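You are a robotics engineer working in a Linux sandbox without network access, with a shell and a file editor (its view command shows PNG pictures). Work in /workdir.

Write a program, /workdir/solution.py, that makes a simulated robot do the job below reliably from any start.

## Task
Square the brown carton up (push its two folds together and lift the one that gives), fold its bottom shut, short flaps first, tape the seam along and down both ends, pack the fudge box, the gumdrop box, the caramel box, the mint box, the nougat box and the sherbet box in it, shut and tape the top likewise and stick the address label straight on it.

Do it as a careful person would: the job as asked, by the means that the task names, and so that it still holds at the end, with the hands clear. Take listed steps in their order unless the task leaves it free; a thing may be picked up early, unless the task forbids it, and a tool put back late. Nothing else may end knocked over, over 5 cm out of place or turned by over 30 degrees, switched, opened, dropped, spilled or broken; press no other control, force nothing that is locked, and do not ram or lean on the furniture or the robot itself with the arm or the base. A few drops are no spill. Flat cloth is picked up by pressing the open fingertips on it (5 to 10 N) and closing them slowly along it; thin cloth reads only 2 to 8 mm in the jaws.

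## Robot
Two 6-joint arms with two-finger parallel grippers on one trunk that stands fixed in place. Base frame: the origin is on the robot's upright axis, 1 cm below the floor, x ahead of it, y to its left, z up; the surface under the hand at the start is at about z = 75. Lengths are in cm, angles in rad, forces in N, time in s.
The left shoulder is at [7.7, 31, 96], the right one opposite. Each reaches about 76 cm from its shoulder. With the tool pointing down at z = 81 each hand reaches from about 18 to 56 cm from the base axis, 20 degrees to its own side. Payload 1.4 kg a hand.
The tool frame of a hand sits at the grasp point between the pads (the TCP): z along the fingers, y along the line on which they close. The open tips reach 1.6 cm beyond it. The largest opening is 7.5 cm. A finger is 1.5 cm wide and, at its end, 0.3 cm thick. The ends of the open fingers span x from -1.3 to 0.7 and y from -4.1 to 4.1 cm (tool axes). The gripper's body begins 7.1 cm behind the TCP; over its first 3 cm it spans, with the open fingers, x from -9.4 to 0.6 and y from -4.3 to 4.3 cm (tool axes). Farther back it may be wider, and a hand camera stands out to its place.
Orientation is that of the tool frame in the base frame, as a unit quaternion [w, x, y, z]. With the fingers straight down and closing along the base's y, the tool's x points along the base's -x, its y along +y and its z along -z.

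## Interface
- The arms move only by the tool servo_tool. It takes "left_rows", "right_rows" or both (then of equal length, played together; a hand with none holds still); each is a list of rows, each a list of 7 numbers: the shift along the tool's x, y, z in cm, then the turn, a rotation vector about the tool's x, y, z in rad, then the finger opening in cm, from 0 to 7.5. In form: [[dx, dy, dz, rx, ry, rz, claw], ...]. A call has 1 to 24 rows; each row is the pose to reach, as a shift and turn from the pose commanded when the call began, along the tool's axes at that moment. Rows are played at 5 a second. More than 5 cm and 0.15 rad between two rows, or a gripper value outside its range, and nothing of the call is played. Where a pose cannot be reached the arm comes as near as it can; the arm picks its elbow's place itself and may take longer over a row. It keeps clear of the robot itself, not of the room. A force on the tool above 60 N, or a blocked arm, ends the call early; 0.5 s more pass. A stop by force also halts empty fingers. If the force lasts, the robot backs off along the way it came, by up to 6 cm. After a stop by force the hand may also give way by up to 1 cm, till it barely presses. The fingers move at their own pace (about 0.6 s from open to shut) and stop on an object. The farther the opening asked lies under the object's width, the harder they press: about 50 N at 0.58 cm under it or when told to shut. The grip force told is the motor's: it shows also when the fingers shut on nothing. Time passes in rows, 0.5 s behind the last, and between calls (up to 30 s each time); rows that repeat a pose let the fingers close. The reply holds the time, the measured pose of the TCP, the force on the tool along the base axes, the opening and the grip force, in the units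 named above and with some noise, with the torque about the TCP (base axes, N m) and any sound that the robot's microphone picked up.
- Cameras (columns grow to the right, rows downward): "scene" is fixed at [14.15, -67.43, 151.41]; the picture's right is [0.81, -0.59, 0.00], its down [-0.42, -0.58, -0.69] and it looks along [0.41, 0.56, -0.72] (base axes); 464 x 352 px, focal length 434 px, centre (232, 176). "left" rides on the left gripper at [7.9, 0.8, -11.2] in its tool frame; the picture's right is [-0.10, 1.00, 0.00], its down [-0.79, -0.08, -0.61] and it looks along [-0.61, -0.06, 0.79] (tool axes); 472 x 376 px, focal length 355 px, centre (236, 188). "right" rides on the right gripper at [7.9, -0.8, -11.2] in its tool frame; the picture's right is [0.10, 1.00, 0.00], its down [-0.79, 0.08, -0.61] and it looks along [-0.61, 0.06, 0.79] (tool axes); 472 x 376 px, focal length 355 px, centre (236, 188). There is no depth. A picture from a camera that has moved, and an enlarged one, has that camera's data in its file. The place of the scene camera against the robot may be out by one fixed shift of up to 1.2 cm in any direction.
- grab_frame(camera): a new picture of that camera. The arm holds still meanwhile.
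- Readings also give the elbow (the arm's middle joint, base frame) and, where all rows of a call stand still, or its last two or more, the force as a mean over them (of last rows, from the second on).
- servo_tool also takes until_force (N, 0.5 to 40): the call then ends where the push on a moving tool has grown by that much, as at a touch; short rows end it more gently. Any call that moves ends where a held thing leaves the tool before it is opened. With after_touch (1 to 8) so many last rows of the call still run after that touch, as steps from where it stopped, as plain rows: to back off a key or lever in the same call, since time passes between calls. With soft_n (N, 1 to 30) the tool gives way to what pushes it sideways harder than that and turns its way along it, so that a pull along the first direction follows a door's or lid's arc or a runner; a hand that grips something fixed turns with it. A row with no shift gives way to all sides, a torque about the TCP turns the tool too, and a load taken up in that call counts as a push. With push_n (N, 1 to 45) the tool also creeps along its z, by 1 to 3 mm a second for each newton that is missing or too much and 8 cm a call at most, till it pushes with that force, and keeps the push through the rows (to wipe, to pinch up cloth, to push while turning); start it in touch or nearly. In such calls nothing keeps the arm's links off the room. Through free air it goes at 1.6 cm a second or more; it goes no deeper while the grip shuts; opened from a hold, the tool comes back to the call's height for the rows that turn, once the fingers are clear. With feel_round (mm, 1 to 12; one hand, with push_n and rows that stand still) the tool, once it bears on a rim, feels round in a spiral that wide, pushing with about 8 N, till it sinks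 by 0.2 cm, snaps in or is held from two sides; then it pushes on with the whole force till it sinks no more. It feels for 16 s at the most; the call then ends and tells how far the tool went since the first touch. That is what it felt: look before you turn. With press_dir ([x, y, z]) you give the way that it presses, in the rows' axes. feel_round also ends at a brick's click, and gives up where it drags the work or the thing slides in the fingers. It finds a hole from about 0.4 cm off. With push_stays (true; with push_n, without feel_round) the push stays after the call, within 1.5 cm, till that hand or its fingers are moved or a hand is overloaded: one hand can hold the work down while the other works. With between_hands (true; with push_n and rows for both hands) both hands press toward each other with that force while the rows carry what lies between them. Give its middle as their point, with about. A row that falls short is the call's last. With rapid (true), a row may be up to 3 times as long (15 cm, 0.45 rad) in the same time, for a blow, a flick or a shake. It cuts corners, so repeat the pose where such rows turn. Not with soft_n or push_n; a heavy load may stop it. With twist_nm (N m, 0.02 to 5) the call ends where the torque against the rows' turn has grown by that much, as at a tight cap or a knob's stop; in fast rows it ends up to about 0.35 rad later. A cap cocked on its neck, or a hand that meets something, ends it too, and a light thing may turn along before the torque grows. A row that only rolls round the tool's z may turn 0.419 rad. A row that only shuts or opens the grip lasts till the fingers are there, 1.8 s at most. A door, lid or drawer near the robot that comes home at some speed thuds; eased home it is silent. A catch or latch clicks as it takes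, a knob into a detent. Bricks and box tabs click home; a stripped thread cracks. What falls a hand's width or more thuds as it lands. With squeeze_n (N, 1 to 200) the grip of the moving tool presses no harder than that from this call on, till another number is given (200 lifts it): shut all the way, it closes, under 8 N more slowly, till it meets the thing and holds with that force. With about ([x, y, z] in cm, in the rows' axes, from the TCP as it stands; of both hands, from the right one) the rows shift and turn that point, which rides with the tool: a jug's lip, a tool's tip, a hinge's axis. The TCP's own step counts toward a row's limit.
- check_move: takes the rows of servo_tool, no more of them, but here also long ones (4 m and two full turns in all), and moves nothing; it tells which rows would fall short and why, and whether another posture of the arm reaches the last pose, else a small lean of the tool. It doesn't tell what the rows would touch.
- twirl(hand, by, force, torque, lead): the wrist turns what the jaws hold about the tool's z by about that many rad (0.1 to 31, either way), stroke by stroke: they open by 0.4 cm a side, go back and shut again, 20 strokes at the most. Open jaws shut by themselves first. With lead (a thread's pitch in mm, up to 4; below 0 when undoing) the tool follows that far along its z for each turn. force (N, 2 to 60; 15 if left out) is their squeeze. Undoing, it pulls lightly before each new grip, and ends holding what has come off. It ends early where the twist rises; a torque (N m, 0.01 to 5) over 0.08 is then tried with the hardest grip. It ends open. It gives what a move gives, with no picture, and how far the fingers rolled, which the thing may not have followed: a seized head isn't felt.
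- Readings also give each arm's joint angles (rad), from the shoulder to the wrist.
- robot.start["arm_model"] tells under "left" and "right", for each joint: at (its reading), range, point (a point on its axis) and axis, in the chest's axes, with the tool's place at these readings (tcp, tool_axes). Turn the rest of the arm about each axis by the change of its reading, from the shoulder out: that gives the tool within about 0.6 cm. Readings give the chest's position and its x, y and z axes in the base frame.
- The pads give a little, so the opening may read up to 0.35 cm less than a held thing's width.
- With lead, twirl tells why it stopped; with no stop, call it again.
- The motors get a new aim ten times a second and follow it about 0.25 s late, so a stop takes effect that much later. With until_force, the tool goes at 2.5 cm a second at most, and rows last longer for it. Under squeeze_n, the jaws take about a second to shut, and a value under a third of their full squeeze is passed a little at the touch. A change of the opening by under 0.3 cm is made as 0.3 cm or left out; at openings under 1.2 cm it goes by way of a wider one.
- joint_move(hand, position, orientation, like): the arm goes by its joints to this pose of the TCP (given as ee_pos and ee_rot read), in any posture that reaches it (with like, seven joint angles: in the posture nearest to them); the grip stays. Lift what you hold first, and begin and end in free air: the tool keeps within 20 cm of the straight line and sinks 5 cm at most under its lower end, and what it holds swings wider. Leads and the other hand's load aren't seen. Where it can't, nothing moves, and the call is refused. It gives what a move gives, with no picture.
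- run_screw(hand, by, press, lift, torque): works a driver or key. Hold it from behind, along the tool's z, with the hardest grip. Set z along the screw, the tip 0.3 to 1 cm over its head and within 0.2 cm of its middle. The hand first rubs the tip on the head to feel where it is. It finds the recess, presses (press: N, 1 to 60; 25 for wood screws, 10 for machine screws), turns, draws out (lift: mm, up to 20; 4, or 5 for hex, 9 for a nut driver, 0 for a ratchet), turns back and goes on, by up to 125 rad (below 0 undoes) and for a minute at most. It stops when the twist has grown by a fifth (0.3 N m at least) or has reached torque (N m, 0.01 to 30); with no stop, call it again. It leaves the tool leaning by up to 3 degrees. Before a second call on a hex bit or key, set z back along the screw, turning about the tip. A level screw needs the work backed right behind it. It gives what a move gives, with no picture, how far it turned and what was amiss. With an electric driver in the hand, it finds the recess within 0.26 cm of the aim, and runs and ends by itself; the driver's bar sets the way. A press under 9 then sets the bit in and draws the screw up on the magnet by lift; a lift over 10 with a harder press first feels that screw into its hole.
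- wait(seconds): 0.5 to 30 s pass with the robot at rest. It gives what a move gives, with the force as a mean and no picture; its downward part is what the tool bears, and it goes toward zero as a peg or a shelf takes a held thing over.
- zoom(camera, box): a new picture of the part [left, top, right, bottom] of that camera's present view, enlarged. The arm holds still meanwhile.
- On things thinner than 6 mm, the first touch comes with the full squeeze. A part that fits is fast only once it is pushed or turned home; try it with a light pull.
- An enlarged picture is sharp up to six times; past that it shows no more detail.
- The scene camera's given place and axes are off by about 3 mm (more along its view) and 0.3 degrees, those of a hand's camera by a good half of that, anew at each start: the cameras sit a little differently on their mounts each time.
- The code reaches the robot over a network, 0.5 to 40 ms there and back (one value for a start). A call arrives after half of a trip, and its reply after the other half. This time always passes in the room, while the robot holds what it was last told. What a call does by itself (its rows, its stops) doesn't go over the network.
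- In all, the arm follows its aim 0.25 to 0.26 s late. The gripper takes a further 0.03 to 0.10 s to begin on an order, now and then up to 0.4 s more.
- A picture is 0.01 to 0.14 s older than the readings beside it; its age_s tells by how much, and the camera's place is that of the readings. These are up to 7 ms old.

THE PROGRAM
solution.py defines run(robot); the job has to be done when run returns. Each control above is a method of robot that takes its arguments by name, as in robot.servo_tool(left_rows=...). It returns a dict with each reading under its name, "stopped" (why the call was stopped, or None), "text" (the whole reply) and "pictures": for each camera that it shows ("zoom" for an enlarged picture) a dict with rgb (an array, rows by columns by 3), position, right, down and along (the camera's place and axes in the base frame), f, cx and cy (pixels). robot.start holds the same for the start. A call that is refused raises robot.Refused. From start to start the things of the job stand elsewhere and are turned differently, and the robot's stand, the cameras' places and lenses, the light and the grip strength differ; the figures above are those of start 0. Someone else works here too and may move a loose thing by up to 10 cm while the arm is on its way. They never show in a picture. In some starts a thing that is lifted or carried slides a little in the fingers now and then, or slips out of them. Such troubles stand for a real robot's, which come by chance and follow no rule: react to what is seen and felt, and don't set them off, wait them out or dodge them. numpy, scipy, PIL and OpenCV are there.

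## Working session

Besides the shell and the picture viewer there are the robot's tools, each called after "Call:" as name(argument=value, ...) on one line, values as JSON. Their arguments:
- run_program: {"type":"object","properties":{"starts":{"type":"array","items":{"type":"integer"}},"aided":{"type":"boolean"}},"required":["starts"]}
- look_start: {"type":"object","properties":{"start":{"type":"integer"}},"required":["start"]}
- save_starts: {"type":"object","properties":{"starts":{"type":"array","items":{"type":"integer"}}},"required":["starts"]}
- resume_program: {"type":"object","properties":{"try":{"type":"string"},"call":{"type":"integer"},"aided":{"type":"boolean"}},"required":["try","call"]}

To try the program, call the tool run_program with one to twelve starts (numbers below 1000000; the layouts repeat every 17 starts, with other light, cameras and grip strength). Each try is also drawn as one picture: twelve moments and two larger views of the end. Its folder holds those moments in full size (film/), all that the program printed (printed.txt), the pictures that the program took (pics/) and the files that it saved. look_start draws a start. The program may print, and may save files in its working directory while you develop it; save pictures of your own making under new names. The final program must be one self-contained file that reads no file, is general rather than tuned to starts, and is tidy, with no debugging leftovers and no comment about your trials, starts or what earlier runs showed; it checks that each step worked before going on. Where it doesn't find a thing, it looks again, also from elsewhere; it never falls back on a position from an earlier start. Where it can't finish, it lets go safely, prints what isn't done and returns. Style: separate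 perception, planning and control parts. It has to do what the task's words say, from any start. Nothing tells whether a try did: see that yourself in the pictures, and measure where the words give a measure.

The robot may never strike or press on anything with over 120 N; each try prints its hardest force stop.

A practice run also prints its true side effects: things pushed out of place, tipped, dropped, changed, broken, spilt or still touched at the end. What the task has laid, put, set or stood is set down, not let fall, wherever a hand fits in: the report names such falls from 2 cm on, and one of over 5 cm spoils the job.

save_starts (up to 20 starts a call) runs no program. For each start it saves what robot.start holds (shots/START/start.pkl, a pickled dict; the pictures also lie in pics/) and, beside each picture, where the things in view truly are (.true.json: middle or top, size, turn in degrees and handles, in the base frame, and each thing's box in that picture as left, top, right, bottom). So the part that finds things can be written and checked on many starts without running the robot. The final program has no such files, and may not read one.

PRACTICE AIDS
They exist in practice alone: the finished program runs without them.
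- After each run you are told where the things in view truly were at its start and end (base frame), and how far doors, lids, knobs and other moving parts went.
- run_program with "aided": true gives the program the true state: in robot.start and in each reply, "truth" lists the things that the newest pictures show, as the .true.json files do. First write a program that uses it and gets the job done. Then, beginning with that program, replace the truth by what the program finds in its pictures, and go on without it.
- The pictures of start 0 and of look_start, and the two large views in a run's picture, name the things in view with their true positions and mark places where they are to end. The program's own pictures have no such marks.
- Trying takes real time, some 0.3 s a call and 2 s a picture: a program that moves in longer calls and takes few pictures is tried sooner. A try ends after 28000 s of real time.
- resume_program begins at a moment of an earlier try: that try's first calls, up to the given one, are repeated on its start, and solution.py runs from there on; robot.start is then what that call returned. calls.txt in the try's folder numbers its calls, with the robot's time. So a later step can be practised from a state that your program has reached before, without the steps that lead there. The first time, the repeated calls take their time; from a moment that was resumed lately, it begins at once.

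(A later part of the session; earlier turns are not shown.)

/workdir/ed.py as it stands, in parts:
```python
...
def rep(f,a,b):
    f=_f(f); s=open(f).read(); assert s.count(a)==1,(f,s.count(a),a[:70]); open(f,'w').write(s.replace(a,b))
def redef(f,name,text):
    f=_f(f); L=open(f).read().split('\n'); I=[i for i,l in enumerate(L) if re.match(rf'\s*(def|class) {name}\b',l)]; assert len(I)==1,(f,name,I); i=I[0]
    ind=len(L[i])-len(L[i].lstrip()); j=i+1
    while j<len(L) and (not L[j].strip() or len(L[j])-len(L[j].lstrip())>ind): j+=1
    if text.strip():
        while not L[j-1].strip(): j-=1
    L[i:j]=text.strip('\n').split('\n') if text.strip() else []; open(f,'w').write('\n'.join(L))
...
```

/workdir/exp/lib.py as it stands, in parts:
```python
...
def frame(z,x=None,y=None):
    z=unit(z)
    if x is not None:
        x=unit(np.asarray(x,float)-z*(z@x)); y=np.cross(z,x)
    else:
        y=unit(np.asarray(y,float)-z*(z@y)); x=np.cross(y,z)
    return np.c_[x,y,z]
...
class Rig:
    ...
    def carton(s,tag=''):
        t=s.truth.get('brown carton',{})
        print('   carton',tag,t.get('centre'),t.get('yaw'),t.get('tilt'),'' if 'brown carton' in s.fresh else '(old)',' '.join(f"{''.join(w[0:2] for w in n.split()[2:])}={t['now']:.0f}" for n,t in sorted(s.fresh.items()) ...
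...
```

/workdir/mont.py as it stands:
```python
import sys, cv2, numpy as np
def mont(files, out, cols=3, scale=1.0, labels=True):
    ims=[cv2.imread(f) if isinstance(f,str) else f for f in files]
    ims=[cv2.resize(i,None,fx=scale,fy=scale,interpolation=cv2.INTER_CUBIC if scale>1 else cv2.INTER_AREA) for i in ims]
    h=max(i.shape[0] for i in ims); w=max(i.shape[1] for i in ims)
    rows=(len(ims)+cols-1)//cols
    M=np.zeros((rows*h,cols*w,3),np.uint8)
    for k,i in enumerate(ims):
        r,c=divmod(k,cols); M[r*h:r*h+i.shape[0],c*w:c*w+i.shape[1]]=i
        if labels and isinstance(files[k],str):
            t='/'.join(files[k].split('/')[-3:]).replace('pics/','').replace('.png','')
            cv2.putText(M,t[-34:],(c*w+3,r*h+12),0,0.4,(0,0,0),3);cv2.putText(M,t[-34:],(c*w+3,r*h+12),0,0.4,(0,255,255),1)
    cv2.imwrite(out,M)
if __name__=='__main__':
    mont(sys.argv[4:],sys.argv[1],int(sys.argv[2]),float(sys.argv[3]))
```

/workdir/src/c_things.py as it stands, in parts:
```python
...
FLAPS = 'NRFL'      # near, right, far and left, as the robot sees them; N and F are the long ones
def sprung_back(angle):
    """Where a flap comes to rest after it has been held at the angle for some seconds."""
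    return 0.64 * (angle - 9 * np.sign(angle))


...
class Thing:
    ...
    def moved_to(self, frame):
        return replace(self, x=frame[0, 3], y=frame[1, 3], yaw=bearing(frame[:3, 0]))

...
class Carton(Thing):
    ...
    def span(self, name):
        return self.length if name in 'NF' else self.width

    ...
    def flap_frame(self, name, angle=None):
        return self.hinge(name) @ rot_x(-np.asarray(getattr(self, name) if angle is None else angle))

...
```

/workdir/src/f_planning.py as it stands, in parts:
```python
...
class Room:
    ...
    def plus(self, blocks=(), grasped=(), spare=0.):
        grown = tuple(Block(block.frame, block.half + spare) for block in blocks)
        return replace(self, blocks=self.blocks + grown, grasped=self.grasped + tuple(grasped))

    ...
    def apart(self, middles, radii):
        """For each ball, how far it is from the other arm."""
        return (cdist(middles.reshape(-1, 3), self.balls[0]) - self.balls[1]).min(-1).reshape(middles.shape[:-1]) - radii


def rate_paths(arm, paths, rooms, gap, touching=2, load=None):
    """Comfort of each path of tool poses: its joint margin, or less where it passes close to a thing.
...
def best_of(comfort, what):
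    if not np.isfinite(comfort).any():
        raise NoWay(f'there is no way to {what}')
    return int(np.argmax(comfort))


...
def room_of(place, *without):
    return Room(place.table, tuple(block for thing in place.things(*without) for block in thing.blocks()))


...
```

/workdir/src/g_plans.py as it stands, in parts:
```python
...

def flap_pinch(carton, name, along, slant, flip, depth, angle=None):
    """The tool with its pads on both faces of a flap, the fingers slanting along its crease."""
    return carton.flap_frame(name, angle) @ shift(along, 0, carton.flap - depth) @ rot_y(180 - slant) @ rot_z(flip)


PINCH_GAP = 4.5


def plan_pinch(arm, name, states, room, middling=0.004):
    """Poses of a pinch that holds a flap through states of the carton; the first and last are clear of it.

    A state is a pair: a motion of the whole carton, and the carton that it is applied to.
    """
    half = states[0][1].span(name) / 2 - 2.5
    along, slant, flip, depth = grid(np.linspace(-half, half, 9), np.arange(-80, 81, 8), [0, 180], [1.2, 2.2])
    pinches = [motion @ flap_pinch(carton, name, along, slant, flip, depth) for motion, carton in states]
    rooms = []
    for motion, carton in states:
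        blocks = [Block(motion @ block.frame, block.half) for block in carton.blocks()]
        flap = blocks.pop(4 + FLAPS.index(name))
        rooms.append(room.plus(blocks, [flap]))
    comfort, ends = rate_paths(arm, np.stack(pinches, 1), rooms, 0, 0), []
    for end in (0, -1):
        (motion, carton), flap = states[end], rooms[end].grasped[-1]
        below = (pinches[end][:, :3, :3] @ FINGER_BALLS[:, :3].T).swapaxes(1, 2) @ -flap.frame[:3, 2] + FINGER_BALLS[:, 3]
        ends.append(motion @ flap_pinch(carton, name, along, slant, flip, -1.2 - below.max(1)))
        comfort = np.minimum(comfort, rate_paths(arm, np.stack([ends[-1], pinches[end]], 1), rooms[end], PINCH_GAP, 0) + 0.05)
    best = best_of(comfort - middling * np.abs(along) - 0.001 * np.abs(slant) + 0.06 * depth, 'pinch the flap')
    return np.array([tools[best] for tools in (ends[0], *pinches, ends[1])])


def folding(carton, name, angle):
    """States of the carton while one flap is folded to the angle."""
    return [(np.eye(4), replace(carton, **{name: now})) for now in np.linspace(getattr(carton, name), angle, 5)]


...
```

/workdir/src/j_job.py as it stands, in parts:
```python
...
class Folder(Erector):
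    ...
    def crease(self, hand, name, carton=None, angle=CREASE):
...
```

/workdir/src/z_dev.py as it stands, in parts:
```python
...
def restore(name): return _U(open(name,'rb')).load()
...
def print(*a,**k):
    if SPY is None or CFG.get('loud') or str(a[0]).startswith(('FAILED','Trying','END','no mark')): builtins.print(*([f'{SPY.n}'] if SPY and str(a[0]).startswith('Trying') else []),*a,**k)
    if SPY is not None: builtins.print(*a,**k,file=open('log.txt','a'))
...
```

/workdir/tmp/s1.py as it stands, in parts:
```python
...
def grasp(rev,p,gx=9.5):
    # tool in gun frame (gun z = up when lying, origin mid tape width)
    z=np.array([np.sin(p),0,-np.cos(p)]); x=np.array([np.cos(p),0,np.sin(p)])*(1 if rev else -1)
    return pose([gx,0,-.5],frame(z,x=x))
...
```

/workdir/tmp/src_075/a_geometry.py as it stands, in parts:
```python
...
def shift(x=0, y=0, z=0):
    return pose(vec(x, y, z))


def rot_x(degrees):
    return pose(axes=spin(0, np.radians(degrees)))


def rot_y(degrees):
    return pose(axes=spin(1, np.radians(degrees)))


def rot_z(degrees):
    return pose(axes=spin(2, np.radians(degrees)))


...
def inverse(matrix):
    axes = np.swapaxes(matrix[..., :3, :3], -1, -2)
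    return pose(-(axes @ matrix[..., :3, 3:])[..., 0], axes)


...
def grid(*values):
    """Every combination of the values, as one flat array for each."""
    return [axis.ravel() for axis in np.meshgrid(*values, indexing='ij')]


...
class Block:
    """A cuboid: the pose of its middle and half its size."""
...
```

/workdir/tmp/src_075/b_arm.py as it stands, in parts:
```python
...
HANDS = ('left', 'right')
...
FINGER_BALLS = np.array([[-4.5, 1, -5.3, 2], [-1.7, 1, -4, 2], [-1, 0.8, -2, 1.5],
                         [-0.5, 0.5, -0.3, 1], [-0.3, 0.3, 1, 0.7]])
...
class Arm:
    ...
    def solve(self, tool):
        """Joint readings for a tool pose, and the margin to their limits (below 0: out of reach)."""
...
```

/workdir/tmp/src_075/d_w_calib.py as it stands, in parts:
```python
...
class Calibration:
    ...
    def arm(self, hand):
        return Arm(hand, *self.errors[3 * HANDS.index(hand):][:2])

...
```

```bash
cd /workdir && ./lg 077:7 275 460 | cut -c1-170; ./lg 077:6 365 412 | cut -c1-170
```

```text
276 . crease:6 | l tip -4.8 4.9 24.1 lag -0.4 0.2 -0.7 F 0 -1 -0 g0.3
278 . unpinch:3 | l tip -5.3 2.8 26.0 lag 0.0 -0.1 0.8 F 1 1 -2 g4.5
283 see(42.1,-7.0,-40) c89 N-3 R95 F25 L95 | T(42.1,-7.0,-40) t0 c88 bb25 lb94 rb93
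286 . press_flap:7 | l tip -1.7 1.8 18.9 lag -4.0 -0.9 -7.2 F -3 -0 19 g4.5
288 . press_flap:9 | l tip 0.1 -1.1 26.7 lag 0.1 -0.2 -0.3 F -3 1 -1 g4.5
293 see(39.0,-11.6,-41) c88 N-3 R95 F26 L95 | T(39.0,-11.9,-42) t0 c88 bb25 lb94 rb92
297 . press_flap:7 | l tip -1.8 1.6 18.8 lag -3.8 -0.2 -7.4 F -2 -0 18 g4.5
299 . press_flap:9 | l tip 0.2 -1.2 26.6 lag -0.0 -0.1 -0.2 F -4 2 -2 g4.5
304 see(35.8,-16.5,-42) c89 N-2 R95 F25 L95 | T(35.8,-16.5,-43) t0 c88 bb25 lb94 rb92
308 . press_flap:7 | l tip -0.5 1.7 19.5 lag -5.5 0.2 -8.9 F -2 1 17 g4.6
310 . press_flap:9 | l tip 0.1 -1.1 26.6 lag 0.1 -0.2 -0.2 F -6 2 -4 g4.5
313 see(34.9,-19.1,-40) c89 N-3 R95 F45 L95 | T(34.8,-19.2,-40) t0 c88 bb46 lb94 rb92
315 . take_flap:6 | l tip -7.8 -8.8 26.5 lag -0.1 -0.2 -0.8 F -1 2 1 g4.5
318 . crease:4 | l tip -7.8 -3.2 24.0 lag -1.1 0.3 -4.0 F 1 -1 6 g0.2
320 . crease:6 | l tip -7.7 -4.5 25.1 lag -0.2 0.2 -0.8 F 1 -1 2 g0.2
322 . unpinch:3 | l tip -8.1 -2.5 26.1 lag 0.2 0.1 0.6 F 0 -1 -2 g4.5
327 see(41.9,-6.5,-42) c87 N27 R95 F45 L95 | T(42.0,-6.7,-43) t0 c88 bb45 fb26 lb94 rb92
331 . press_flap:7 | l tip 0.3 -2.2 23.0 lag -5.1 0.8 -10.4 F -3 -1 20 g4.7
333 . press_flap:9 | l tip -0.4 0.9 26.5 lag -0.1 0.0 1.1 F -3 1 -2 g4.5
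338 see(45.8,-3.0,-45) c87 N25 R95 F45 L95 | T(46.1,-3.3,-45) t0 c88 bb45 fb26 lb94 rb92
341 . press_flap:7 | l tip 0.6 -1.9 23.0 lag -5.7 -0.1 -10.4 F -4 -1 19 g4.7
343 . press_flap:9 | l tip -0.5 0.9 27.1 lag -0.0 0.1 0.6 F -3 -1 -2 g4.5
348 see(49.7,-0.1,-45) c87 N23 R95 F45 L95 | T(49.9,-0.2,-45) t0 c88 bb45 fb26 lb94 rb92
351 . press_flap:7 | l tip -0.9 -1.3 20.3 lag -4.6 -1.0 -8.3 F -1 -1 15 g4.5
353 . press_flap:9 | l tip -0.4 0.9 26.5 lag -0.0 0.0 1.1 F 0 0 -2 g4.5
358 see(50.5,1.2,-51) c91 N48 R95 F45 L95 | T(50.8,1.1,-52) t0 c91 bb45 fb53 lb94 rb92
#6 fold the long @358 8s
367 . take_gun:6 | r tip 40.6 -60.5 6.2 lag -0.2 0.1 -0.7 F 1 -0 -0 g7.5
369 . take_gun:9 | r tip 40.5 -60.4 0.4 lag -0.3 0.1 -0.7 F -0 1 1 g7.5
371 . take_gun:13 | r tip 40.4 -60.2 9.6 lag 1.0 0.8 3.0 F -2 2 -6 g2.2
374 start gun centre [1.1 0.5 0.1] handle [ 7. 0.8 -0.4] roller [18.3 -0.5 -7.1] T(50.7,1.1,-52) t0 c91 bb45 fb53 rb92
377 . hold_down:5 | l tip -9.2 0.4 25.8 lag 0.2 -0.4 -0.6 F 2 1 1 g7.5
378 . hold_down:8 | l tip -9.0 -0.1 18.9 lag -4.6 -1.9 -5.8 F -1 0 16 g7.4
379 [15.5 -5.7 98. ] [15.8 -0.1 -6.5]
380 [14.5 -5.7 98. ] [14.8 0. -6.4]
381 [13.5 -5.7 98. -5.5] [13.5 -0.1 -6.5]
382 [13.5 -0.5 98. -5.5 -1. ] [13.1 0.1 -0.8]
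383 [13.5 1.2 98. -2.5 -1. ] [11.6 0.1 2.1]
384 [11.4 1.2 98. -0.7 9. ] [10.5 0. 1.6]
385 [ 6.7 1.2 98. -1. 9. ] [7. 0.4 1.7]
386 [ 2. 1.2 98. -1. 9. ] [2.3 0.3 1.6]
387 . lift_off:2 | l tip -9.0 0.0 19.1 lag -0.0 -0.0 -0.5 F -4 -2 0 g7.5
388 . draw_back:4 | l tip -9.3 0.0 22.8 lag -0.2 0.0 0.3 F -3 -2 -3 g7.5
389 half gun centre [ 0.2 0.4 -0.2] handle [ 6.1 0.6 -0.6] roller [2.2 0.3 1.6] T(50.4,0.9,-52) t0 c91 bb90 fb90 lb94 rb92
391 . let_go:6 | l tip -9.2 -0.0 22.9 lag -0.0 0.0 -0.1 F -2 -2 -1 g0.0
392 . draw_back:4 | l tip -10.9 0.0 27.7 lag -0.1 -0.0 1.0 F -1 -1 -2 g0.0
394 . draw_back:4 | r tip 8.2 2.0 43.9 lag 0.0 0.4 3.1 F -1 -2 -5 g2.2
[395] heard: snap
397 . lay_gun:3 | r tip 40.3 -60.7 1.0 lag -0.5 -0.2 -0.6 F -0 -2 -0 g2.2
399 . lay_gun:6 | r tip 39.5 -60.6 8.6 lag 0.3 -0.3 0.9 F 0 1 -2 g6.0
Trying again: a goal is out of the left arm's reach
400 . let_go:6 | l tip -10.9 0.0 27.7 lag 0.0 0.0 -0.0 F 2 1 1 g0.0
401 . draw_back:4 | l tip -12.5 0.1 32.9 lag 0.2 -0.1 -0.2 F -3 -3 -4 g0.0
402 . let_go:6 | r tip 39.5 -60.6 8.6 lag 0.0 -0.0 0.0 F -1 1 0 g6.0
404 . draw_back:4 | r tip 39.1 -61.2 13.7 lag 0.0 -0.4 0.9 F -1 0 -2 g7.5
409 see(50.4,1.3,-52) c91 N90 R95 F90 L95 | T(50.4,0.9,-52) t0 c91 bb90 fb90 lb94 rb92
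tape [27. 24. 22. 43. 35. 22. 42. -0. -2. 0. 1. -0. 1. 1.]
423 . take_gun:6 | r tip 41.2 -60.7 6.3 lag -0.0 0.1 -0.8 F 2 0 0 g7.5
425 . take_gun:9 | r tip 41.3 -60.6 0.3 lag -0.2 0.2 -0.7 F 1 -0 1 g7.5
427 . take_gun:13 | r tip 41.0 -60.4 9.4 lag 1.1 0.8 3.1 F -0 1 -5 g2.2
430 start gun centre [1.3 0.4 0.2] handle [ 7.2 0.7 -0.2] roller [18.2 -0.5 -7.2] T(50.4,0.9,-52) t0 c91 bb90 fb90 rb92
433 . hold_down:5 | l tip -9.1 0.4 25.8 lag 0.1 -0.3 -0.7 F -0 -0 -0 g7.5
434 . hold_down:8 | l tip -9.9 -0.3 18.9 lag -3.6 -1.8 -5.8 F -0 1 16 g7.5
435 [15.5 -5.7 98. ] [15.5 -0.1 -6.5]
436 [14.5 -5.7 98. ] [14.8 0. -6.5]
437 [13.5 -5.7 98. -5.5] [13.6 0.1 -6.2]
438 [13.5 -0.5 98. -5.5 -1. ] [13. 0.1 -1. ]
439 [13.5 1.2 98. -2.5 -1. ] [13.1 0.2 1.5]
440 [13.5 1.6 98. -3. -1. ] [13.1 0.2 1.7]
441 [13.5 1.6 98. -3.5 -1. ] [13. 0.2 1.8]
442 [13.5 1.6 98. -4. -1. ] [12.9 0.2 1.8]
443 [11.3 1.2 98. -0.7 9. ] [13.8 -4. -4.5]
444 [ 6.7 1.2 98. -1. 9. ] [13.5 -3.9 -5.7]
445 [ 2. 1.2 98. -1. 9. ] [11.9 -3. -4.8]
[446] heard: snap
446 . lift_off:2 | l tip -9.7 0.1 19.5 lag 0.7 -0.1 -0.9 F -0 0 1 g7.5
447 . draw_back:4 | l tip -10.2 0.1 22.7 lag 0.0 0.0 0.8 F -0 -1 -1 g7.5
448 half gun centre [0.7 0.2 0. ] handle [ 6.7 0.2 -0.5] roller [ 1.7 -4.9 -5.5] T(42.6,9.7,-68) t0 c91 bb90 fb90 lb94 rb93
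450 . let_go:6 | l tip -10.2 0.1 22.7 lag 0.0 -0.0 0.0 F 1 0 2 g0.0
451 . draw_back:4 | l tip -12.0 0.1 27.5 lag 0.1 -0.1 1.0 F 0 -0 -3 g0.0
453 . draw_back:4 | r tip 7.5 0.9 36.0 lag 0.2 0.6 2.8 F -3 -6 -8 g2.2
456 . lay_gun:3 | r tip 40.7 -60.6 0.6 lag -0.1 0.2 -0.1 F -3 2 -0 g2.2
458 . lay_gun:6 | r tip 40.1 -60.4 8.4 lag 0.4 0.1 1.1 F 0 -1 -1 g6.0
Trying again: a goal is out of the left arm's reach
459 . let_go:6 | l tip -12.0 0.1 27.2 lag 0.0 -0.0 0.2 F 2 0 2 g0.0
460 . draw_back:4 | l tip -13.6 0.1 32.3 lag 0.3 0.0 0.0 F -4 -4 -3 g0.0
367 see(41.8,-6.9,-39) c89 R96 F25 L97 | T(41.7,-6.8,-39) t0 c88 bb25 lb93 rb93
372 . press_flap:7 | l tip -0.7 1.1 19.1 lag -5.3 -0.0 -7.0 F -0 0 16 g4.5
374 . press_flap:9 | l tip 0.1 -1.0 27.0 lag 0.1 -0.2 -0.3 F -3 1 -2 g4.5
379 see(41.3,-8.1,-40) c89 N-2 R96 F55 L97 | T(41.2,-8.0,-39) t0 c88 bb53 lb93 rb93
381 . take_flap:6 | l tip -8.1 -8.9 25.5 lag -0.1 -0.0 -0.6 F -0 0 1 g4.5
383 . crease:4 | l tip -8.1 -4.1 23.1 lag -1.2 0.2 -3.3 F -0 -1 7 g0.3
385 . crease:6 | l tip -8.1 -5.1 24.0 lag -0.1 0.1 -0.4 F -1 -0 -0 g0.3
387 . unpinch:3 | l tip -8.3 -2.6 26.2 lag 0.2 0.1 0.7 F -1 -1 -2 g4.5
392 see(42.0,-6.7,-41) c88 N27 R96 F55 L97 | T(42.0,-6.7,-41) t0 c88 bb53 fb25 lb93 rb93
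395 . press_flap:7 | l tip -2.2 -2.3 23.1 lag -4.8 0.7 -9.4 F -4 -1 20 g4.8
397 . press_flap:9 | l tip -2.9 0.6 26.7 lag 0.1 0.2 1.2 F -2 2 -2 g4.5
402 see(45.5,-3.5,-45) c89 N26 R96 F55 L97 | T(45.4,-3.5,-44) t0 c88 bb53 fb25 lb93 rb93
405 . press_flap:7 | l tip -5.9 -1.5 20.3 lag -3.0 -0.9 -5.9 F -4 -0 14 g4.5
407 . press_flap:9 | l tip -5.3 0.7 27.2 lag 0.1 0.1 0.7 F 0 -0 -1 g4.5
412 see(45.9,-3.0,-48) c90 N54 R96 F55 L97 | T(45.9,-3.0,-47) t0 c89 bb53 fb53 lb93 rb93
#6 fold the long @412 5s
```

```bash
cd /workdir && export PYTHONPATH=$PYTHONPATH:. OMP_NUM_THREADS=1 OPENBLAS_NUM_THREADS=1; cat S.py; cat dry.py; cat tmp/dry_more.py; cat dryr.py
```

```text
import glob,pickle,json,time,sys,os
for _f in sorted(glob.glob('/workdir/src/[a-z]_*.py')): exec(compile(open(_f).read(),_f,'exec'))
from mont import mont
np.set_printoptions(precision=2,suppress=True,linewidth=170)
def shot(s):
    T={}
    for f in glob.glob(f'/workdir/shots/{s}/pics/*.true.json'):
        for t in json.load(open(f))['things']: T[t['name']]=t
    return pickle.load(open(f'/workdir/shots/{s}/start.pkl','rb')),T
def draw(view,things,base=None,col=(255,255,0)):
    im=np.clip(np.exp(view.level)-4,0,255).astype(np.uint8)[...,::-1].copy() if base is None else base
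    if base is None: im[cv2.morphologyEx(view.hidden.astype(np.uint8),cv2.MORPH_GRADIENT,np.ones((2,2)))>0]=(255,0,255)
    for t in things:
        if t is None: continue
        for q in view.project(t.faces()): cv2.polylines(im,[np.clip(q*16,-1e6,1e6).astype(np.int32)],True,col,1,cv2.LINE_AA,4)
    return im
def grey3(a): return np.repeat(((a+1)*127).astype(np.uint8)[...,None],3,2)
"""kinematic dry run with perfect perception: dry.py [layouts] (from=step)"""
from tmp.g2 import *
import S, traceback
from fake import Fake
from multiprocessing import Pool
S.lag=S.dbg=S.tc=S.tips=lambda *a,**k:""; OUT=[]; S.print=lambda *a,**k:OUT.append(' '.join(map(str,a))) if str(a[0]).startswith(('Trying','!')) else None
class V:
    def __init__(s,F): s.frame=F
Eyes.view=lambda s,cam,box=None:V(s.hands.tool(cam)@hand_camera(cam))
Eyes.still_there=lambda *a:True
def lac(s,hands=HANDS,**k):
    c=s.place.carton; v=[]
    for h in hands:
        if not s.hands.busy(h) and s.hands.load[h] is None: v+=s.glance(h,c.faces().reshape(-1,3).mean(0),(36,52),v) or OUT.append('noview') or []
    return c
Eyes.look_at_carton=lac
def lf(s,thing,find,hands,height):
    v=[]
    for h in hands: v+=s.glance(h,thing.faces().reshape(-1,3).mean(0),np.add((18,30),height),v,steepness=30) or s.glance(h,thing.faces().reshape(-1,3).mean(0),np.add((28,45),height),v,steepness=30)
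    if not v: OUT.append('noview '+type(thing).__name__)
    return thing
Eyes.look_for=lf
Eyes.close_up=lambda *a:None
S.find_laid_label=lambda e,v:e if len(v)>1 else OUT.append('noview laid') or e
S.tape_depths=lambda c,v:np.ones(1) if len(v)>2 else OUT.append('noview tape') or np.ones(1)
exec(open('/workdir/tmp/dry_more.py').read())
_op=Hands.opening
def opening(s,h):
    fr=sys._getframe(1); n=fr.f_code.co_name
    return fr.f_locals['box'].size[1] if 'box' in fr.f_locals else 2.1 if 'gun' in n else .3 if n=='pinch' else _op(s,h)
Hands.opening=opening
def one(n):
    del OUT[:]; R=Fake(n%17); J=S.JOB=Job(R); P=workplace(n); M=[m for m in sorted(glob.glob('/workdir/runs/*/mark0.pkl')) if int(m.split('start')[1].split('/')[0])%17==n and m.split('/')[3]>'074']
    if M: K=restore(M[-1])[0]; P=K.place; J.hands.arm=K.hands.arm; OUT.append('real')
    J.place.__dict__.update(P.__dict__); J.eyes.overview=V(pose(R.start['pictures']['scene']['position'])); J.dev={}; t0=time.time(); what=''
    try:
        for h in HANDS: J.hands.travel(h,REST[h],Room(84))
        J.eyes.survey=lambda:None
        for i,(what,step) in enumerate(J.steps()): step()
    except Exception as e: OUT.append(f'FAILED {what} {e!r} '+' < '.join(f'{f.name}:{f.lineno}' for f in traceback.extract_tb(e.__traceback__)[::-1][:5])); J.hands.robot=None; del J.eyes.survey; J.eyes.overview=None; save(f'tmp/dry/fail{n}.pkl',J)
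    return f'{n} {f(J.spot) if J.spot else ""} {time.time()-t0:.0f}s '+'; '.join(dict.fromkeys(OUT)).replace('Trying again: ','~')
if __name__=='__main__':
    for o in Pool(2).imap(one,[int(a) for a in sys.argv[1:]] or range(17)): print(o,flush=True)
"""dryr.py markfile: kinematic run of the present build from a saved mark"""
import sys; A=sys.argv[1:]; sys.argv=sys.argv[:1]
from dry import *
for x in open('tmp/extras').read().split(): exec(compile(open(x).read(),x,'exec'),S.__dict__)
J,first=restore(A[0])[:2]; S.JOB=J; R=Fake(13); J.hands.robot=R; N=Job(R)
for a,b in ((J,N),(J.hands,N.hands),(J.eyes,N.eyes),(J.place,N.place)): a.__dict__.update({**b.__dict__,**a.__dict__})
R.jump(J.hands); S.print=print if len(A)>1 else S.print
for what,step in J.steps()[first:]:
    t0=time.time(); step(); print(what,f'{time.time()-t0:.0f}s',*OUT,end=' | '); del OUT[:]
```

```bash
cd /workdir && export PYTHONPATH=$PYTHONPATH:. OMP_NUM_THREADS=1 OPENBLAS_NUM_THREADS=1; cat > tmp/p1.py <<'E'
from S import *
for r in ('077_start2','077_start14','077_start15'):
    J=restore(f'runs/{r}/mark0.pkl')[0]; P=J.place
    for spot in (J.spot,J.packing_spot):
        room=room_of(P,P.carton,P.gun,*P.boxes.values())
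        for name,o in (('F',0),('N',53),('N',0),('F',53)):
            c=replace(spot,L=90,R=90,N=o,F=o); c=replace(c,**{name:0})
            out=[]
            for hand in HANDS:
              best=None
              for ang in range(45,91,5):
                try: t=plan_pinch(J.hands.arm[hand],name,folding(c,name,ang)+[(np.eye(4),replace(c,**{name:sprung_back(ang)}))],room); best=ang,(inverse(c.flap_frame(name))@t[1])
                except Trouble: break
              out.append(best and f'{hand} {best[0]} at {best[1][0,3]:.0f} z{best[1][:3,2].round(1)}')
            print(r[-2:],f'{spot.x:.0f},{spot.y:.0f},{spot.yaw:.0f}',name,o,*out)
E
python tmp/p1.py
```

```text
t2 41,-5,-40 F 0 left 80 at 10 z[-1.  -0.  -0.2] None
t2 41,-5,-40 N 53 left 80 at -10 z[ 1.   0.  -0.2] None
t2 41,-5,-40 N 0 left 80 at -10 z[ 1.   0.  -0.2] None
t2 41,-5,-40 F 53 left 80 at 10 z[-1.  -0.  -0.2] None
t2 43,6,-29 F 0 left 65 at 2 z[-1.   0.  -0.3] None
t2 43,6,-29 N 53 left 55 at 0 z[ 0.6 -0.  -0.8] None
t2 43,6,-29 N 0 left 65 at -2 z[ 1.  -0.  -0.3] None
t2 43,6,-29 F 53 left 60 at 10 z[-1.   0.  -0.3] None
14 45,-11,-43 F 0 left 80 at 10 z[-1.  -0.  -0.2] None
14 45,-11,-43 N 53 left 80 at -10 z[ 1.   0.  -0.2] None
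14 45,-11,-43 N 0 left 80 at -10 z[ 1.   0.  -0.2] None
14 45,-11,-43 F 53 left 80 at 10 z[-1.  -0.  -0.2] None
14 44,8,-29 F 0 left 65 at 10 z[-0.9 -0.  -0.4] None
14 44,8,-29 N 53 left 55 at 0 z[ 0.6  0.  -0.8] None
14 44,8,-29 N 0 left 65 at -2 z[ 1.   0.  -0.3] None
14 44,8,-29 F 53 left 60 at 10 z[-1.  -0.  -0.3] None
15 41,-6,-42 F 0 left 80 at 10 z[-1.   0.  -0.2] None
15 41,-6,-42 N 53 left 75 at -10 z[ 1.  -0.  -0.2] None
15 41,-6,-42 N 0 left 75 at -10 z[ 0.9  0.  -0.4] None
15 41,-6,-42 F 53 left 80 at 10 z[-1.   0.  -0.2] None
15 43,4,-31 F 0 left 65 at 10 z[-0.9 -0.  -0.4] None
15 43,4,-31 N 53 left 55 at 0 z[ 0.6  0.  -0.8] None
15 43,4,-31 N 0 left 60 at -2 z[ 1.   0.  -0.3] None
15 43,4,-31 F 53 left 60 at 10 z[-1.  -0.  -0.3] None
```

```bash
cd /workdir && export PYTHONPATH=$PYTHONPATH:. OMP_NUM_THREADS=1 OPENBLAS_NUM_THREADS=1; cp -r src tmp/src_077; cat ed.py; cat > tmp/e1.py <<'E'
from ed import *
redef('g_','flap_pinch','''def flap_pinch(carton, name, along, slant, flip, depth, follow):
    """The tool with its pads on both faces of a flap, the fingers slanting along its crease.

    The tool turns with the flap up to the angle `follow`; from there on the flap pries the fingers apart.
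    """
    behind = np.maximum(getattr(carton, name) - follow, 0)
    return carton.flap_frame(name) @ shift(along, 0, carton.flap - depth) @ rot_x(behind) @ rot_y(180 - slant) @ rot_z(flip)
''')
rep('g_','def plan_pinch(arm, name, states, room, middling=0.004):','def plan_pinch(arm, name, states, room, middling=0.004, follows=(90,)):')
rep('g_','''    along, slant, flip, depth = grid(np.linspace(-half, half, 9), np.arange(-80, 81, 8), [0, 180], [1.2, 2.2])
    pinches = [motion @ flap_pinch(carton, name, along, slant, flip, depth) for motion, carton in states]''',
'''    along, slant, flip, depth, follow = grid(np.linspace(-half, half, 9), np.arange(-80, 81, 8), [0, 180], [1.2, 2.2], follows)
    pinches = [motion @ flap_pinch(carton, name, along, slant, flip, depth, follow) for motion, carton in states]''')
rep('g_','-1.2 - below.max(1)))','-1.2 - below.max(1), follow))')
rep('g_','+ 0.06 * depth,','+ 0.06 * depth + 0.004 * follow,')
E
python tmp/e1.py; cat > tmp/p1.py <<'E'
from S import *
import S
_b=S.best_of
def bo(c,w):
    bo.v=np.max(c); return _b(c,w)
S.best_of=bo
for r in ('077_start2','077_start14','077_start15'):
    J=restore(f'runs/{r}/mark0.pkl')[0]; P=J.place
    for spot in (J.spot,J.packing_spot):
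        room=room_of(P,P.carton,P.gun,*P.boxes.values())
        for name,o in (('F',0),('N',53)):
            c=replace(spot,L=105,R=90,N=o,F=o); c=replace(c,**{name:0})
            out=[]
            for fo in (30,40,50,60,70,80):
                try:
                    arm=J.hands.arm['left'];t=plan_pinch(arm,name,folding(c,name,90)+[(np.eye(4),replace(c,**{name:53}))],room,follows=(fo,)); b=(inverse(c.flap_frame(name))@t[1])
                    out.append(f'{fo}: x{b[0,3]:.0f} s{np.degrees(np.arctan2(b[0,2],-b[2,2])):.0f} m{arm.solve(t)[1].min():.2f} v{bo.v-.004*fo:.2f} |')
                except Trouble: pass
            print(r[-2:],f'{spot.x:.0f},{spot.y:.0f},{spot.yaw:.0f}',name,o,*out)
E
python tmp/p1.py
```

```text
"""rep(file, old, new) / redef(file, name, text): edit helpers"""
import re,glob
def _f(f): return glob.glob(f'/workdir/src/{f}*.py')[0] if '/' not in f else f
def rep(f,a,b):
    f=_f(f); s=open(f).read(); assert s.count(a)==1,(f,s.count(a),a[:70]); open(f,'w').write(s.replace(a,b))
def redef(f,name,text):
    f=_f(f); L=open(f).read().split('\n'); I=[i for i,l in enumerate(L) if re.match(rf'\s*(def|class) {name}\b',l)]; assert len(I)==1,(f,name,I); i=I[0]
    ind=len(L[i])-len(L[i].lstrip()); j=i+1
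    while j<len(L) and (not L[j].strip() or len(L[j])-len(L[j].lstrip())>ind): j+=1
    if text.strip():
        while not L[j-1].strip(): j-=1
    L[i:j]=text.strip('\n').split('\n') if text.strip() else []; open(f,'w').write('\n'.join(L))
def add(f,text,method=False):
    f=_f(f); s=open(f).read().rstrip('\n'); open(f,'w').write(s+('\n\n' if method else '\n\n\n')+text.strip('\n')+'\n\n\n')
t2 41,-5,-40 F 0 30: x2 s-64 m0.85 v0.41 | 40: x7 s-72 m0.53 v0.20 | 50: x7 s-72 m0.52 v0.11 |
t2 41,-5,-40 N 53
t2 43,6,-29 F 0 30: x0 s-16 m0.29 v0.44 | 40: x2 s-8 m0.07 v0.24 |
t2 43,6,-29 N 53
14 45,-11,-43 F 0 30: x2 s-64 m1.03 v0.40 | 40: x7 s-72 m0.85 v0.20 | 50: x7 s-72 m0.76 v0.11 |
14 45,-11,-43 N 53
14 44,8,-29 F 0 30: x2 s-16 m0.31 v0.43 | 40: x5 s-8 m0.13 v0.23 | 50: x10 s-64 m0.24 v0.08 |
14 44,8,-29 N 53
15 41,-6,-42 F 0 30: x2 s-64 m0.84 v0.40 | 40: x7 s-72 m0.51 v0.20 | 50: x7 s-72 m0.50 v0.11 |
15 41,-6,-42 N 53
15 43,4,-31 F 0 30: x0 s-16 m0.39 v0.44 | 40: x2 s-8 m0.18 v0.24 | 50: x10 s-64 m0.25 v0.08 |
15 43,4,-31 N 53
```

```bash
cd /workdir && export PYTHONPATH=$PYTHONPATH:. OMP_NUM_THREADS=1 OPENBLAS_NUM_THREADS=1; cp tmp/src_077/g_plans.py src/; cat > tmp/e1.py <<'E'
from ed import *
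redef('g_','plan_pinch','''def rate_pinches(arm, name, states, room, *grasps):
    """For each state of the carton the poses of the grasps and the room; and the comfort of each grasp.

    A state is a pair: a motion of the whole carton, and the carton that it is applied to.
    """
    pinches, rooms = [motion @ flap_pinch(carton, name, *grasps) for motion, carton in states], []
    for motion, carton in states:
        blocks = [Block(motion @ block.frame, block.half) for block in carton.blocks()]
        flap = blocks.pop(4 + FLAPS.index(name))
        rooms.append(room.plus(blocks, [flap]))
    return pinches, rooms, rate_paths(arm, np.stack(pinches, 1), rooms, 0, 0)


def plan_pinch(arm, name, states, room, middling=0.004, slip_off=False):
    """Poses of a pinch that holds a flap through the states; the first and last are clear of it.

    To slip off, it is near the flap's end, and the barely opened fingers leave along the crease.
    """
    half = states[0][1].span(name) / 2 - 2.5
    along, slant, flip, depth = grid([-half - 1.5, -half, half, half + 1.5] if slip_off else np.linspace(-half, half, 9),
                                     np.arange(-80, 81, 8), [0, 180], [1.2, 2.2])
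    pinches, rooms, comfort = rate_pinches(arm, name, states, room, along, slant, flip, depth)
    ends = []
    for end in (0, -1):
        (motion, carton), flap = states[end], rooms[end].grasped[-1]
        below = (pinches[end][:, :3, :3] @ FINGER_BALLS[:, :3].T).swapaxes(1, 2) @ -flap.frame[:3, 2] + FINGER_BALLS[:, 3]
        gap, aside, above = (SLIP_GAP, np.sign(along) * (half + 6), depth) if slip_off and end else (PINCH_GAP, along, -1.2 - below.max(1))
        ends.append(motion @ flap_pinch(carton, name, aside, slant, flip, above))
        comfort = np.minimum(comfort, rate_paths(arm, np.stack([ends[-1], pinches[end]], 1), rooms[end], gap, 0) + 0.05)
    best = best_of(comfort - middling * np.abs(along) - 0.001 * np.abs(slant) + 0.06 * depth, 'pinch the flap')
    return np.array([tools[best] for tools in (ends[0], *pinches, ends[1])])
''')
rep('g_','PINCH_GAP = 4.5','PINCH_GAP, SLIP_GAP = 4.5, 1.5')
E
python tmp/e1.py; cat > tmp/p1.py <<'E'
from S import *
import S
_b=S.best_of
def bo(c,w):
    bo.v=np.max(c); return _b(c,w)
S.best_of=bo
for r in ('077_start2','077_start14','077_start15'):
    J=restore(f'runs/{r}/mark0.pkl')[0]; P=J.place
    for spot in (J.spot,J.packing_spot,J.packing_spot.moved_to(J.spot.frame)):
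        room=room_of(P,P.carton,P.gun,*P.boxes.values())
        for name,o in (('F',0),('N',53)):
          for so in (True,False):
            c=replace(spot,L=90,R=90,N=o,F=o); c=replace(c,**{name:0})
            out=[]
            for fo in (45,50,55,60,65,70,75):
                try:
                    arm=J.hands.arm['left'];t=plan_pinch(arm,name,folding(c,name,fo),room,slip_off=so); b=(inverse(c.flap_frame(name))@t[1])
                    out.append(f'{fo}: x{b[0,3]:.0f} s{np.degrees(np.arctan2(b[0,2],-b[2,2])):.0f} m{arm.solve(t)[1].min():.2f} v{bo.v:.2f} |')
                except Trouble: pass
            print(r[-2:],f'{spot.x:.0f},{spot.y:.0f},{spot.yaw:.0f}',int(spot.other_end_shut),name,so,*out[-3:])
E
python tmp/p1.py
```

```text
t2 41,-5,-40 0 F True 65: x11 s-64 m0.34 v0.36 | 70: x11 s-64 m0.35 v0.23 | 75: x11 s-56 m0.42 v0.09 |
t2 41,-5,-40 0 F False 55: x10 s-80 m0.36 v0.33 | 60: x10 s-80 m0.37 v0.23 | 65: x10 s-72 m0.45 v0.09 |
t2 41,-5,-40 0 N True 65: x-11 s72 m0.14 v0.20 | 70: x-11 s64 m0.19 v0.19 | 75: x-11 s80 m0.04 v0.09 |
t2 41,-5,-40 0 N False 45: x-10 s64 m0.57 v0.15 | 60: x-10 s80 m0.31 v0.07 | 65: x-10 s80 m0.30 v0.07 |
t2 43,6,-29 1 F True 45: x11 s-8 m0.30 v0.43 | 50: x10 s-8 m0.28 v0.38 | 55: x11 s0 m0.11 v0.20 |
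t2 43,6,-29 1 F False 50: x2 s-64 m0.55 v0.28 | 55: x10 s-72 m0.16 v0.19 | 60: x10 s-72 m0.06 v0.06 |
t2 43,6,-29 1 N True 45: x-10 s8 m0.25 v0.32 | 50: x-10 s8 m0.25 v0.14 |
t2 43,6,-29 1 N False 45: x-7 s80 m0.10 v0.04 |
t2 41,-5,-40 1 F True 50: x11 s-8 m0.22 v0.35 | 55: x10 s-64 m0.25 v0.30 | 60: x10 s-64 m0.26 v0.11 |
t2 41,-5,-40 1 F False 50: x10 s-72 m0.37 v0.37 | 55: x10 s-72 m0.28 v0.30 | 60: x10 s-72 m0.20 v0.05 |
t2 41,-5,-40 1 N True 45: x-10 s16 m0.35 v0.31 | 50: x-10 s8 m0.11 v0.14 |
t2 41,-5,-40 1 N False 45: x-5 s80 m0.27 v-0.02 |
14 45,-11,-43 0 F True 65: x11 s-64 m0.60 v0.36 | 70: x11 s-64 m0.60 v0.23 | 75: x11 s-56 m0.56 v0.09 |
14 45,-11,-43 0 F False 55: x10 s-80 m0.62 v0.32 | 60: x10 s-80 m0.58 v0.22 | 65: x10 s-72 m0.69 v0.09 |
14 45,-11,-43 0 N True 65: x-11 s72 m0.45 v0.34 | 70: x-11 s72 m0.44 v0.21 | 75: x-11 s80 m0.21 v0.09 |
14 45,-11,-43 0 N False 45: x-10 s64 m0.88 v0.15 | 60: x-10 s80 m0.53 v0.07 | 65: x-10 s80 m0.49 v0.06 |
14 44,8,-29 1 F True 45: x10 s-16 m0.43 v0.43 | 50: x10 s-8 m0.24 v0.37 | 55: x11 s0 m0.08 v0.20 |
14 44,8,-29 1 F False 50: x7 s-8 m0.17 v0.28 | 55: x10 s-72 m0.14 v0.16 | 60: x7 s-72 m0.10 v0.08 |
14 44,8,-29 1 N True 45: x-10 s8 m0.23 v0.31 | 50: x-10 s8 m0.23 v0.14 |
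14 44,8,-29 1 N False 45: x-7 s64 m0.33 v0.13 |
14 45,-11,-43 1 F True 55: x11 s-64 m0.54 v0.37 | 60: x10 s-64 m0.50 v0.25 | 65: x11 s-56 m0.64 v0.11 |
14 45,-11,-43 1 F False 50: x7 s-80 m0.37 v0.37 | 55: x10 s-72 m0.47 v0.31 | 60: x10 s-72 m0.40 v0.21 |
14 45,-11,-43 1 N True 65: x-11 s56 m0.53 v0.07 | 70: x-11 s64 m0.19 v0.02 | 75: x-11 s64 m0.08 v0.02 |
14 45,-11,-43 1 N False 45: x-10 s64 m0.76 v0.15 | 60: x-10 s80 m0.18 v0.07 | 65: x-10 s80 m0.14 v0.06 |
15 41,-6,-42 0 F True 65: x11 s-64 m0.33 v0.36 | 70: x11 s-64 m0.34 v0.23 | 75: x11 s-56 m0.41 v0.09 |
15 41,-6,-42 0 F False 55: x10 s-80 m0.35 v0.33 | 60: x10 s-80 m0.36 v0.22 | 65: x10 s-72 m0.44 v0.09 |
15 41,-6,-42 0 N True 65: x-11 s64 m0.21 v0.19 | 70: x-11 s64 m0.18 v0.19 | 75: x-11 s72 m0.08 v0.08 |
15 41,-6,-42 0 N False 45: x-10 s64 m0.56 v0.15 | 60: x-10 s80 m0.30 v0.07 | 65: x-10 s80 m0.28 v0.06 |
15 43,4,-31 1 F True 45: x10 s-8 m0.38 v0.44 | 50: x10 s-8 m0.38 v0.37 | 55: x10 s0 m0.19 v0.21 |
15 43,4,-31 1 F False 50: x5 s-8 m0.14 v0.29 | 55: x10 s-64 m0.24 v0.15 | 60: x7 s-72 m0.04 v0.07 |
15 43,4,-31 1 N True 45: x-10 s8 m0.35 v0.32 | 50: x-10 s8 m0.35 v0.14 |
15 43,4,-31 1 N False 45: x-7 s80 m0.03 v-0.01 |
15 41,-6,-42 1 F True 50: x10 s-8 m0.27 v0.37 | 55: x10 s-64 m0.24 v0.32 | 60: x11 s-56 m0.36 v0.21 |
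15 41,-6,-42 1 F False 50: x10 s-72 m0.29 v0.31 | 55: x10 s-72 m0.20 v0.23 | 60: x10 s-72 m0.12 v0.14 |
15 41,-6,-42 1 N True 45: x-10 s8 m0.20 v0.32 | 50: x-10 s8 m0.20 v0.14 |
15 41,-6,-42 1 N False 45: x-5 s80 m0.18 v-0.02 |
```

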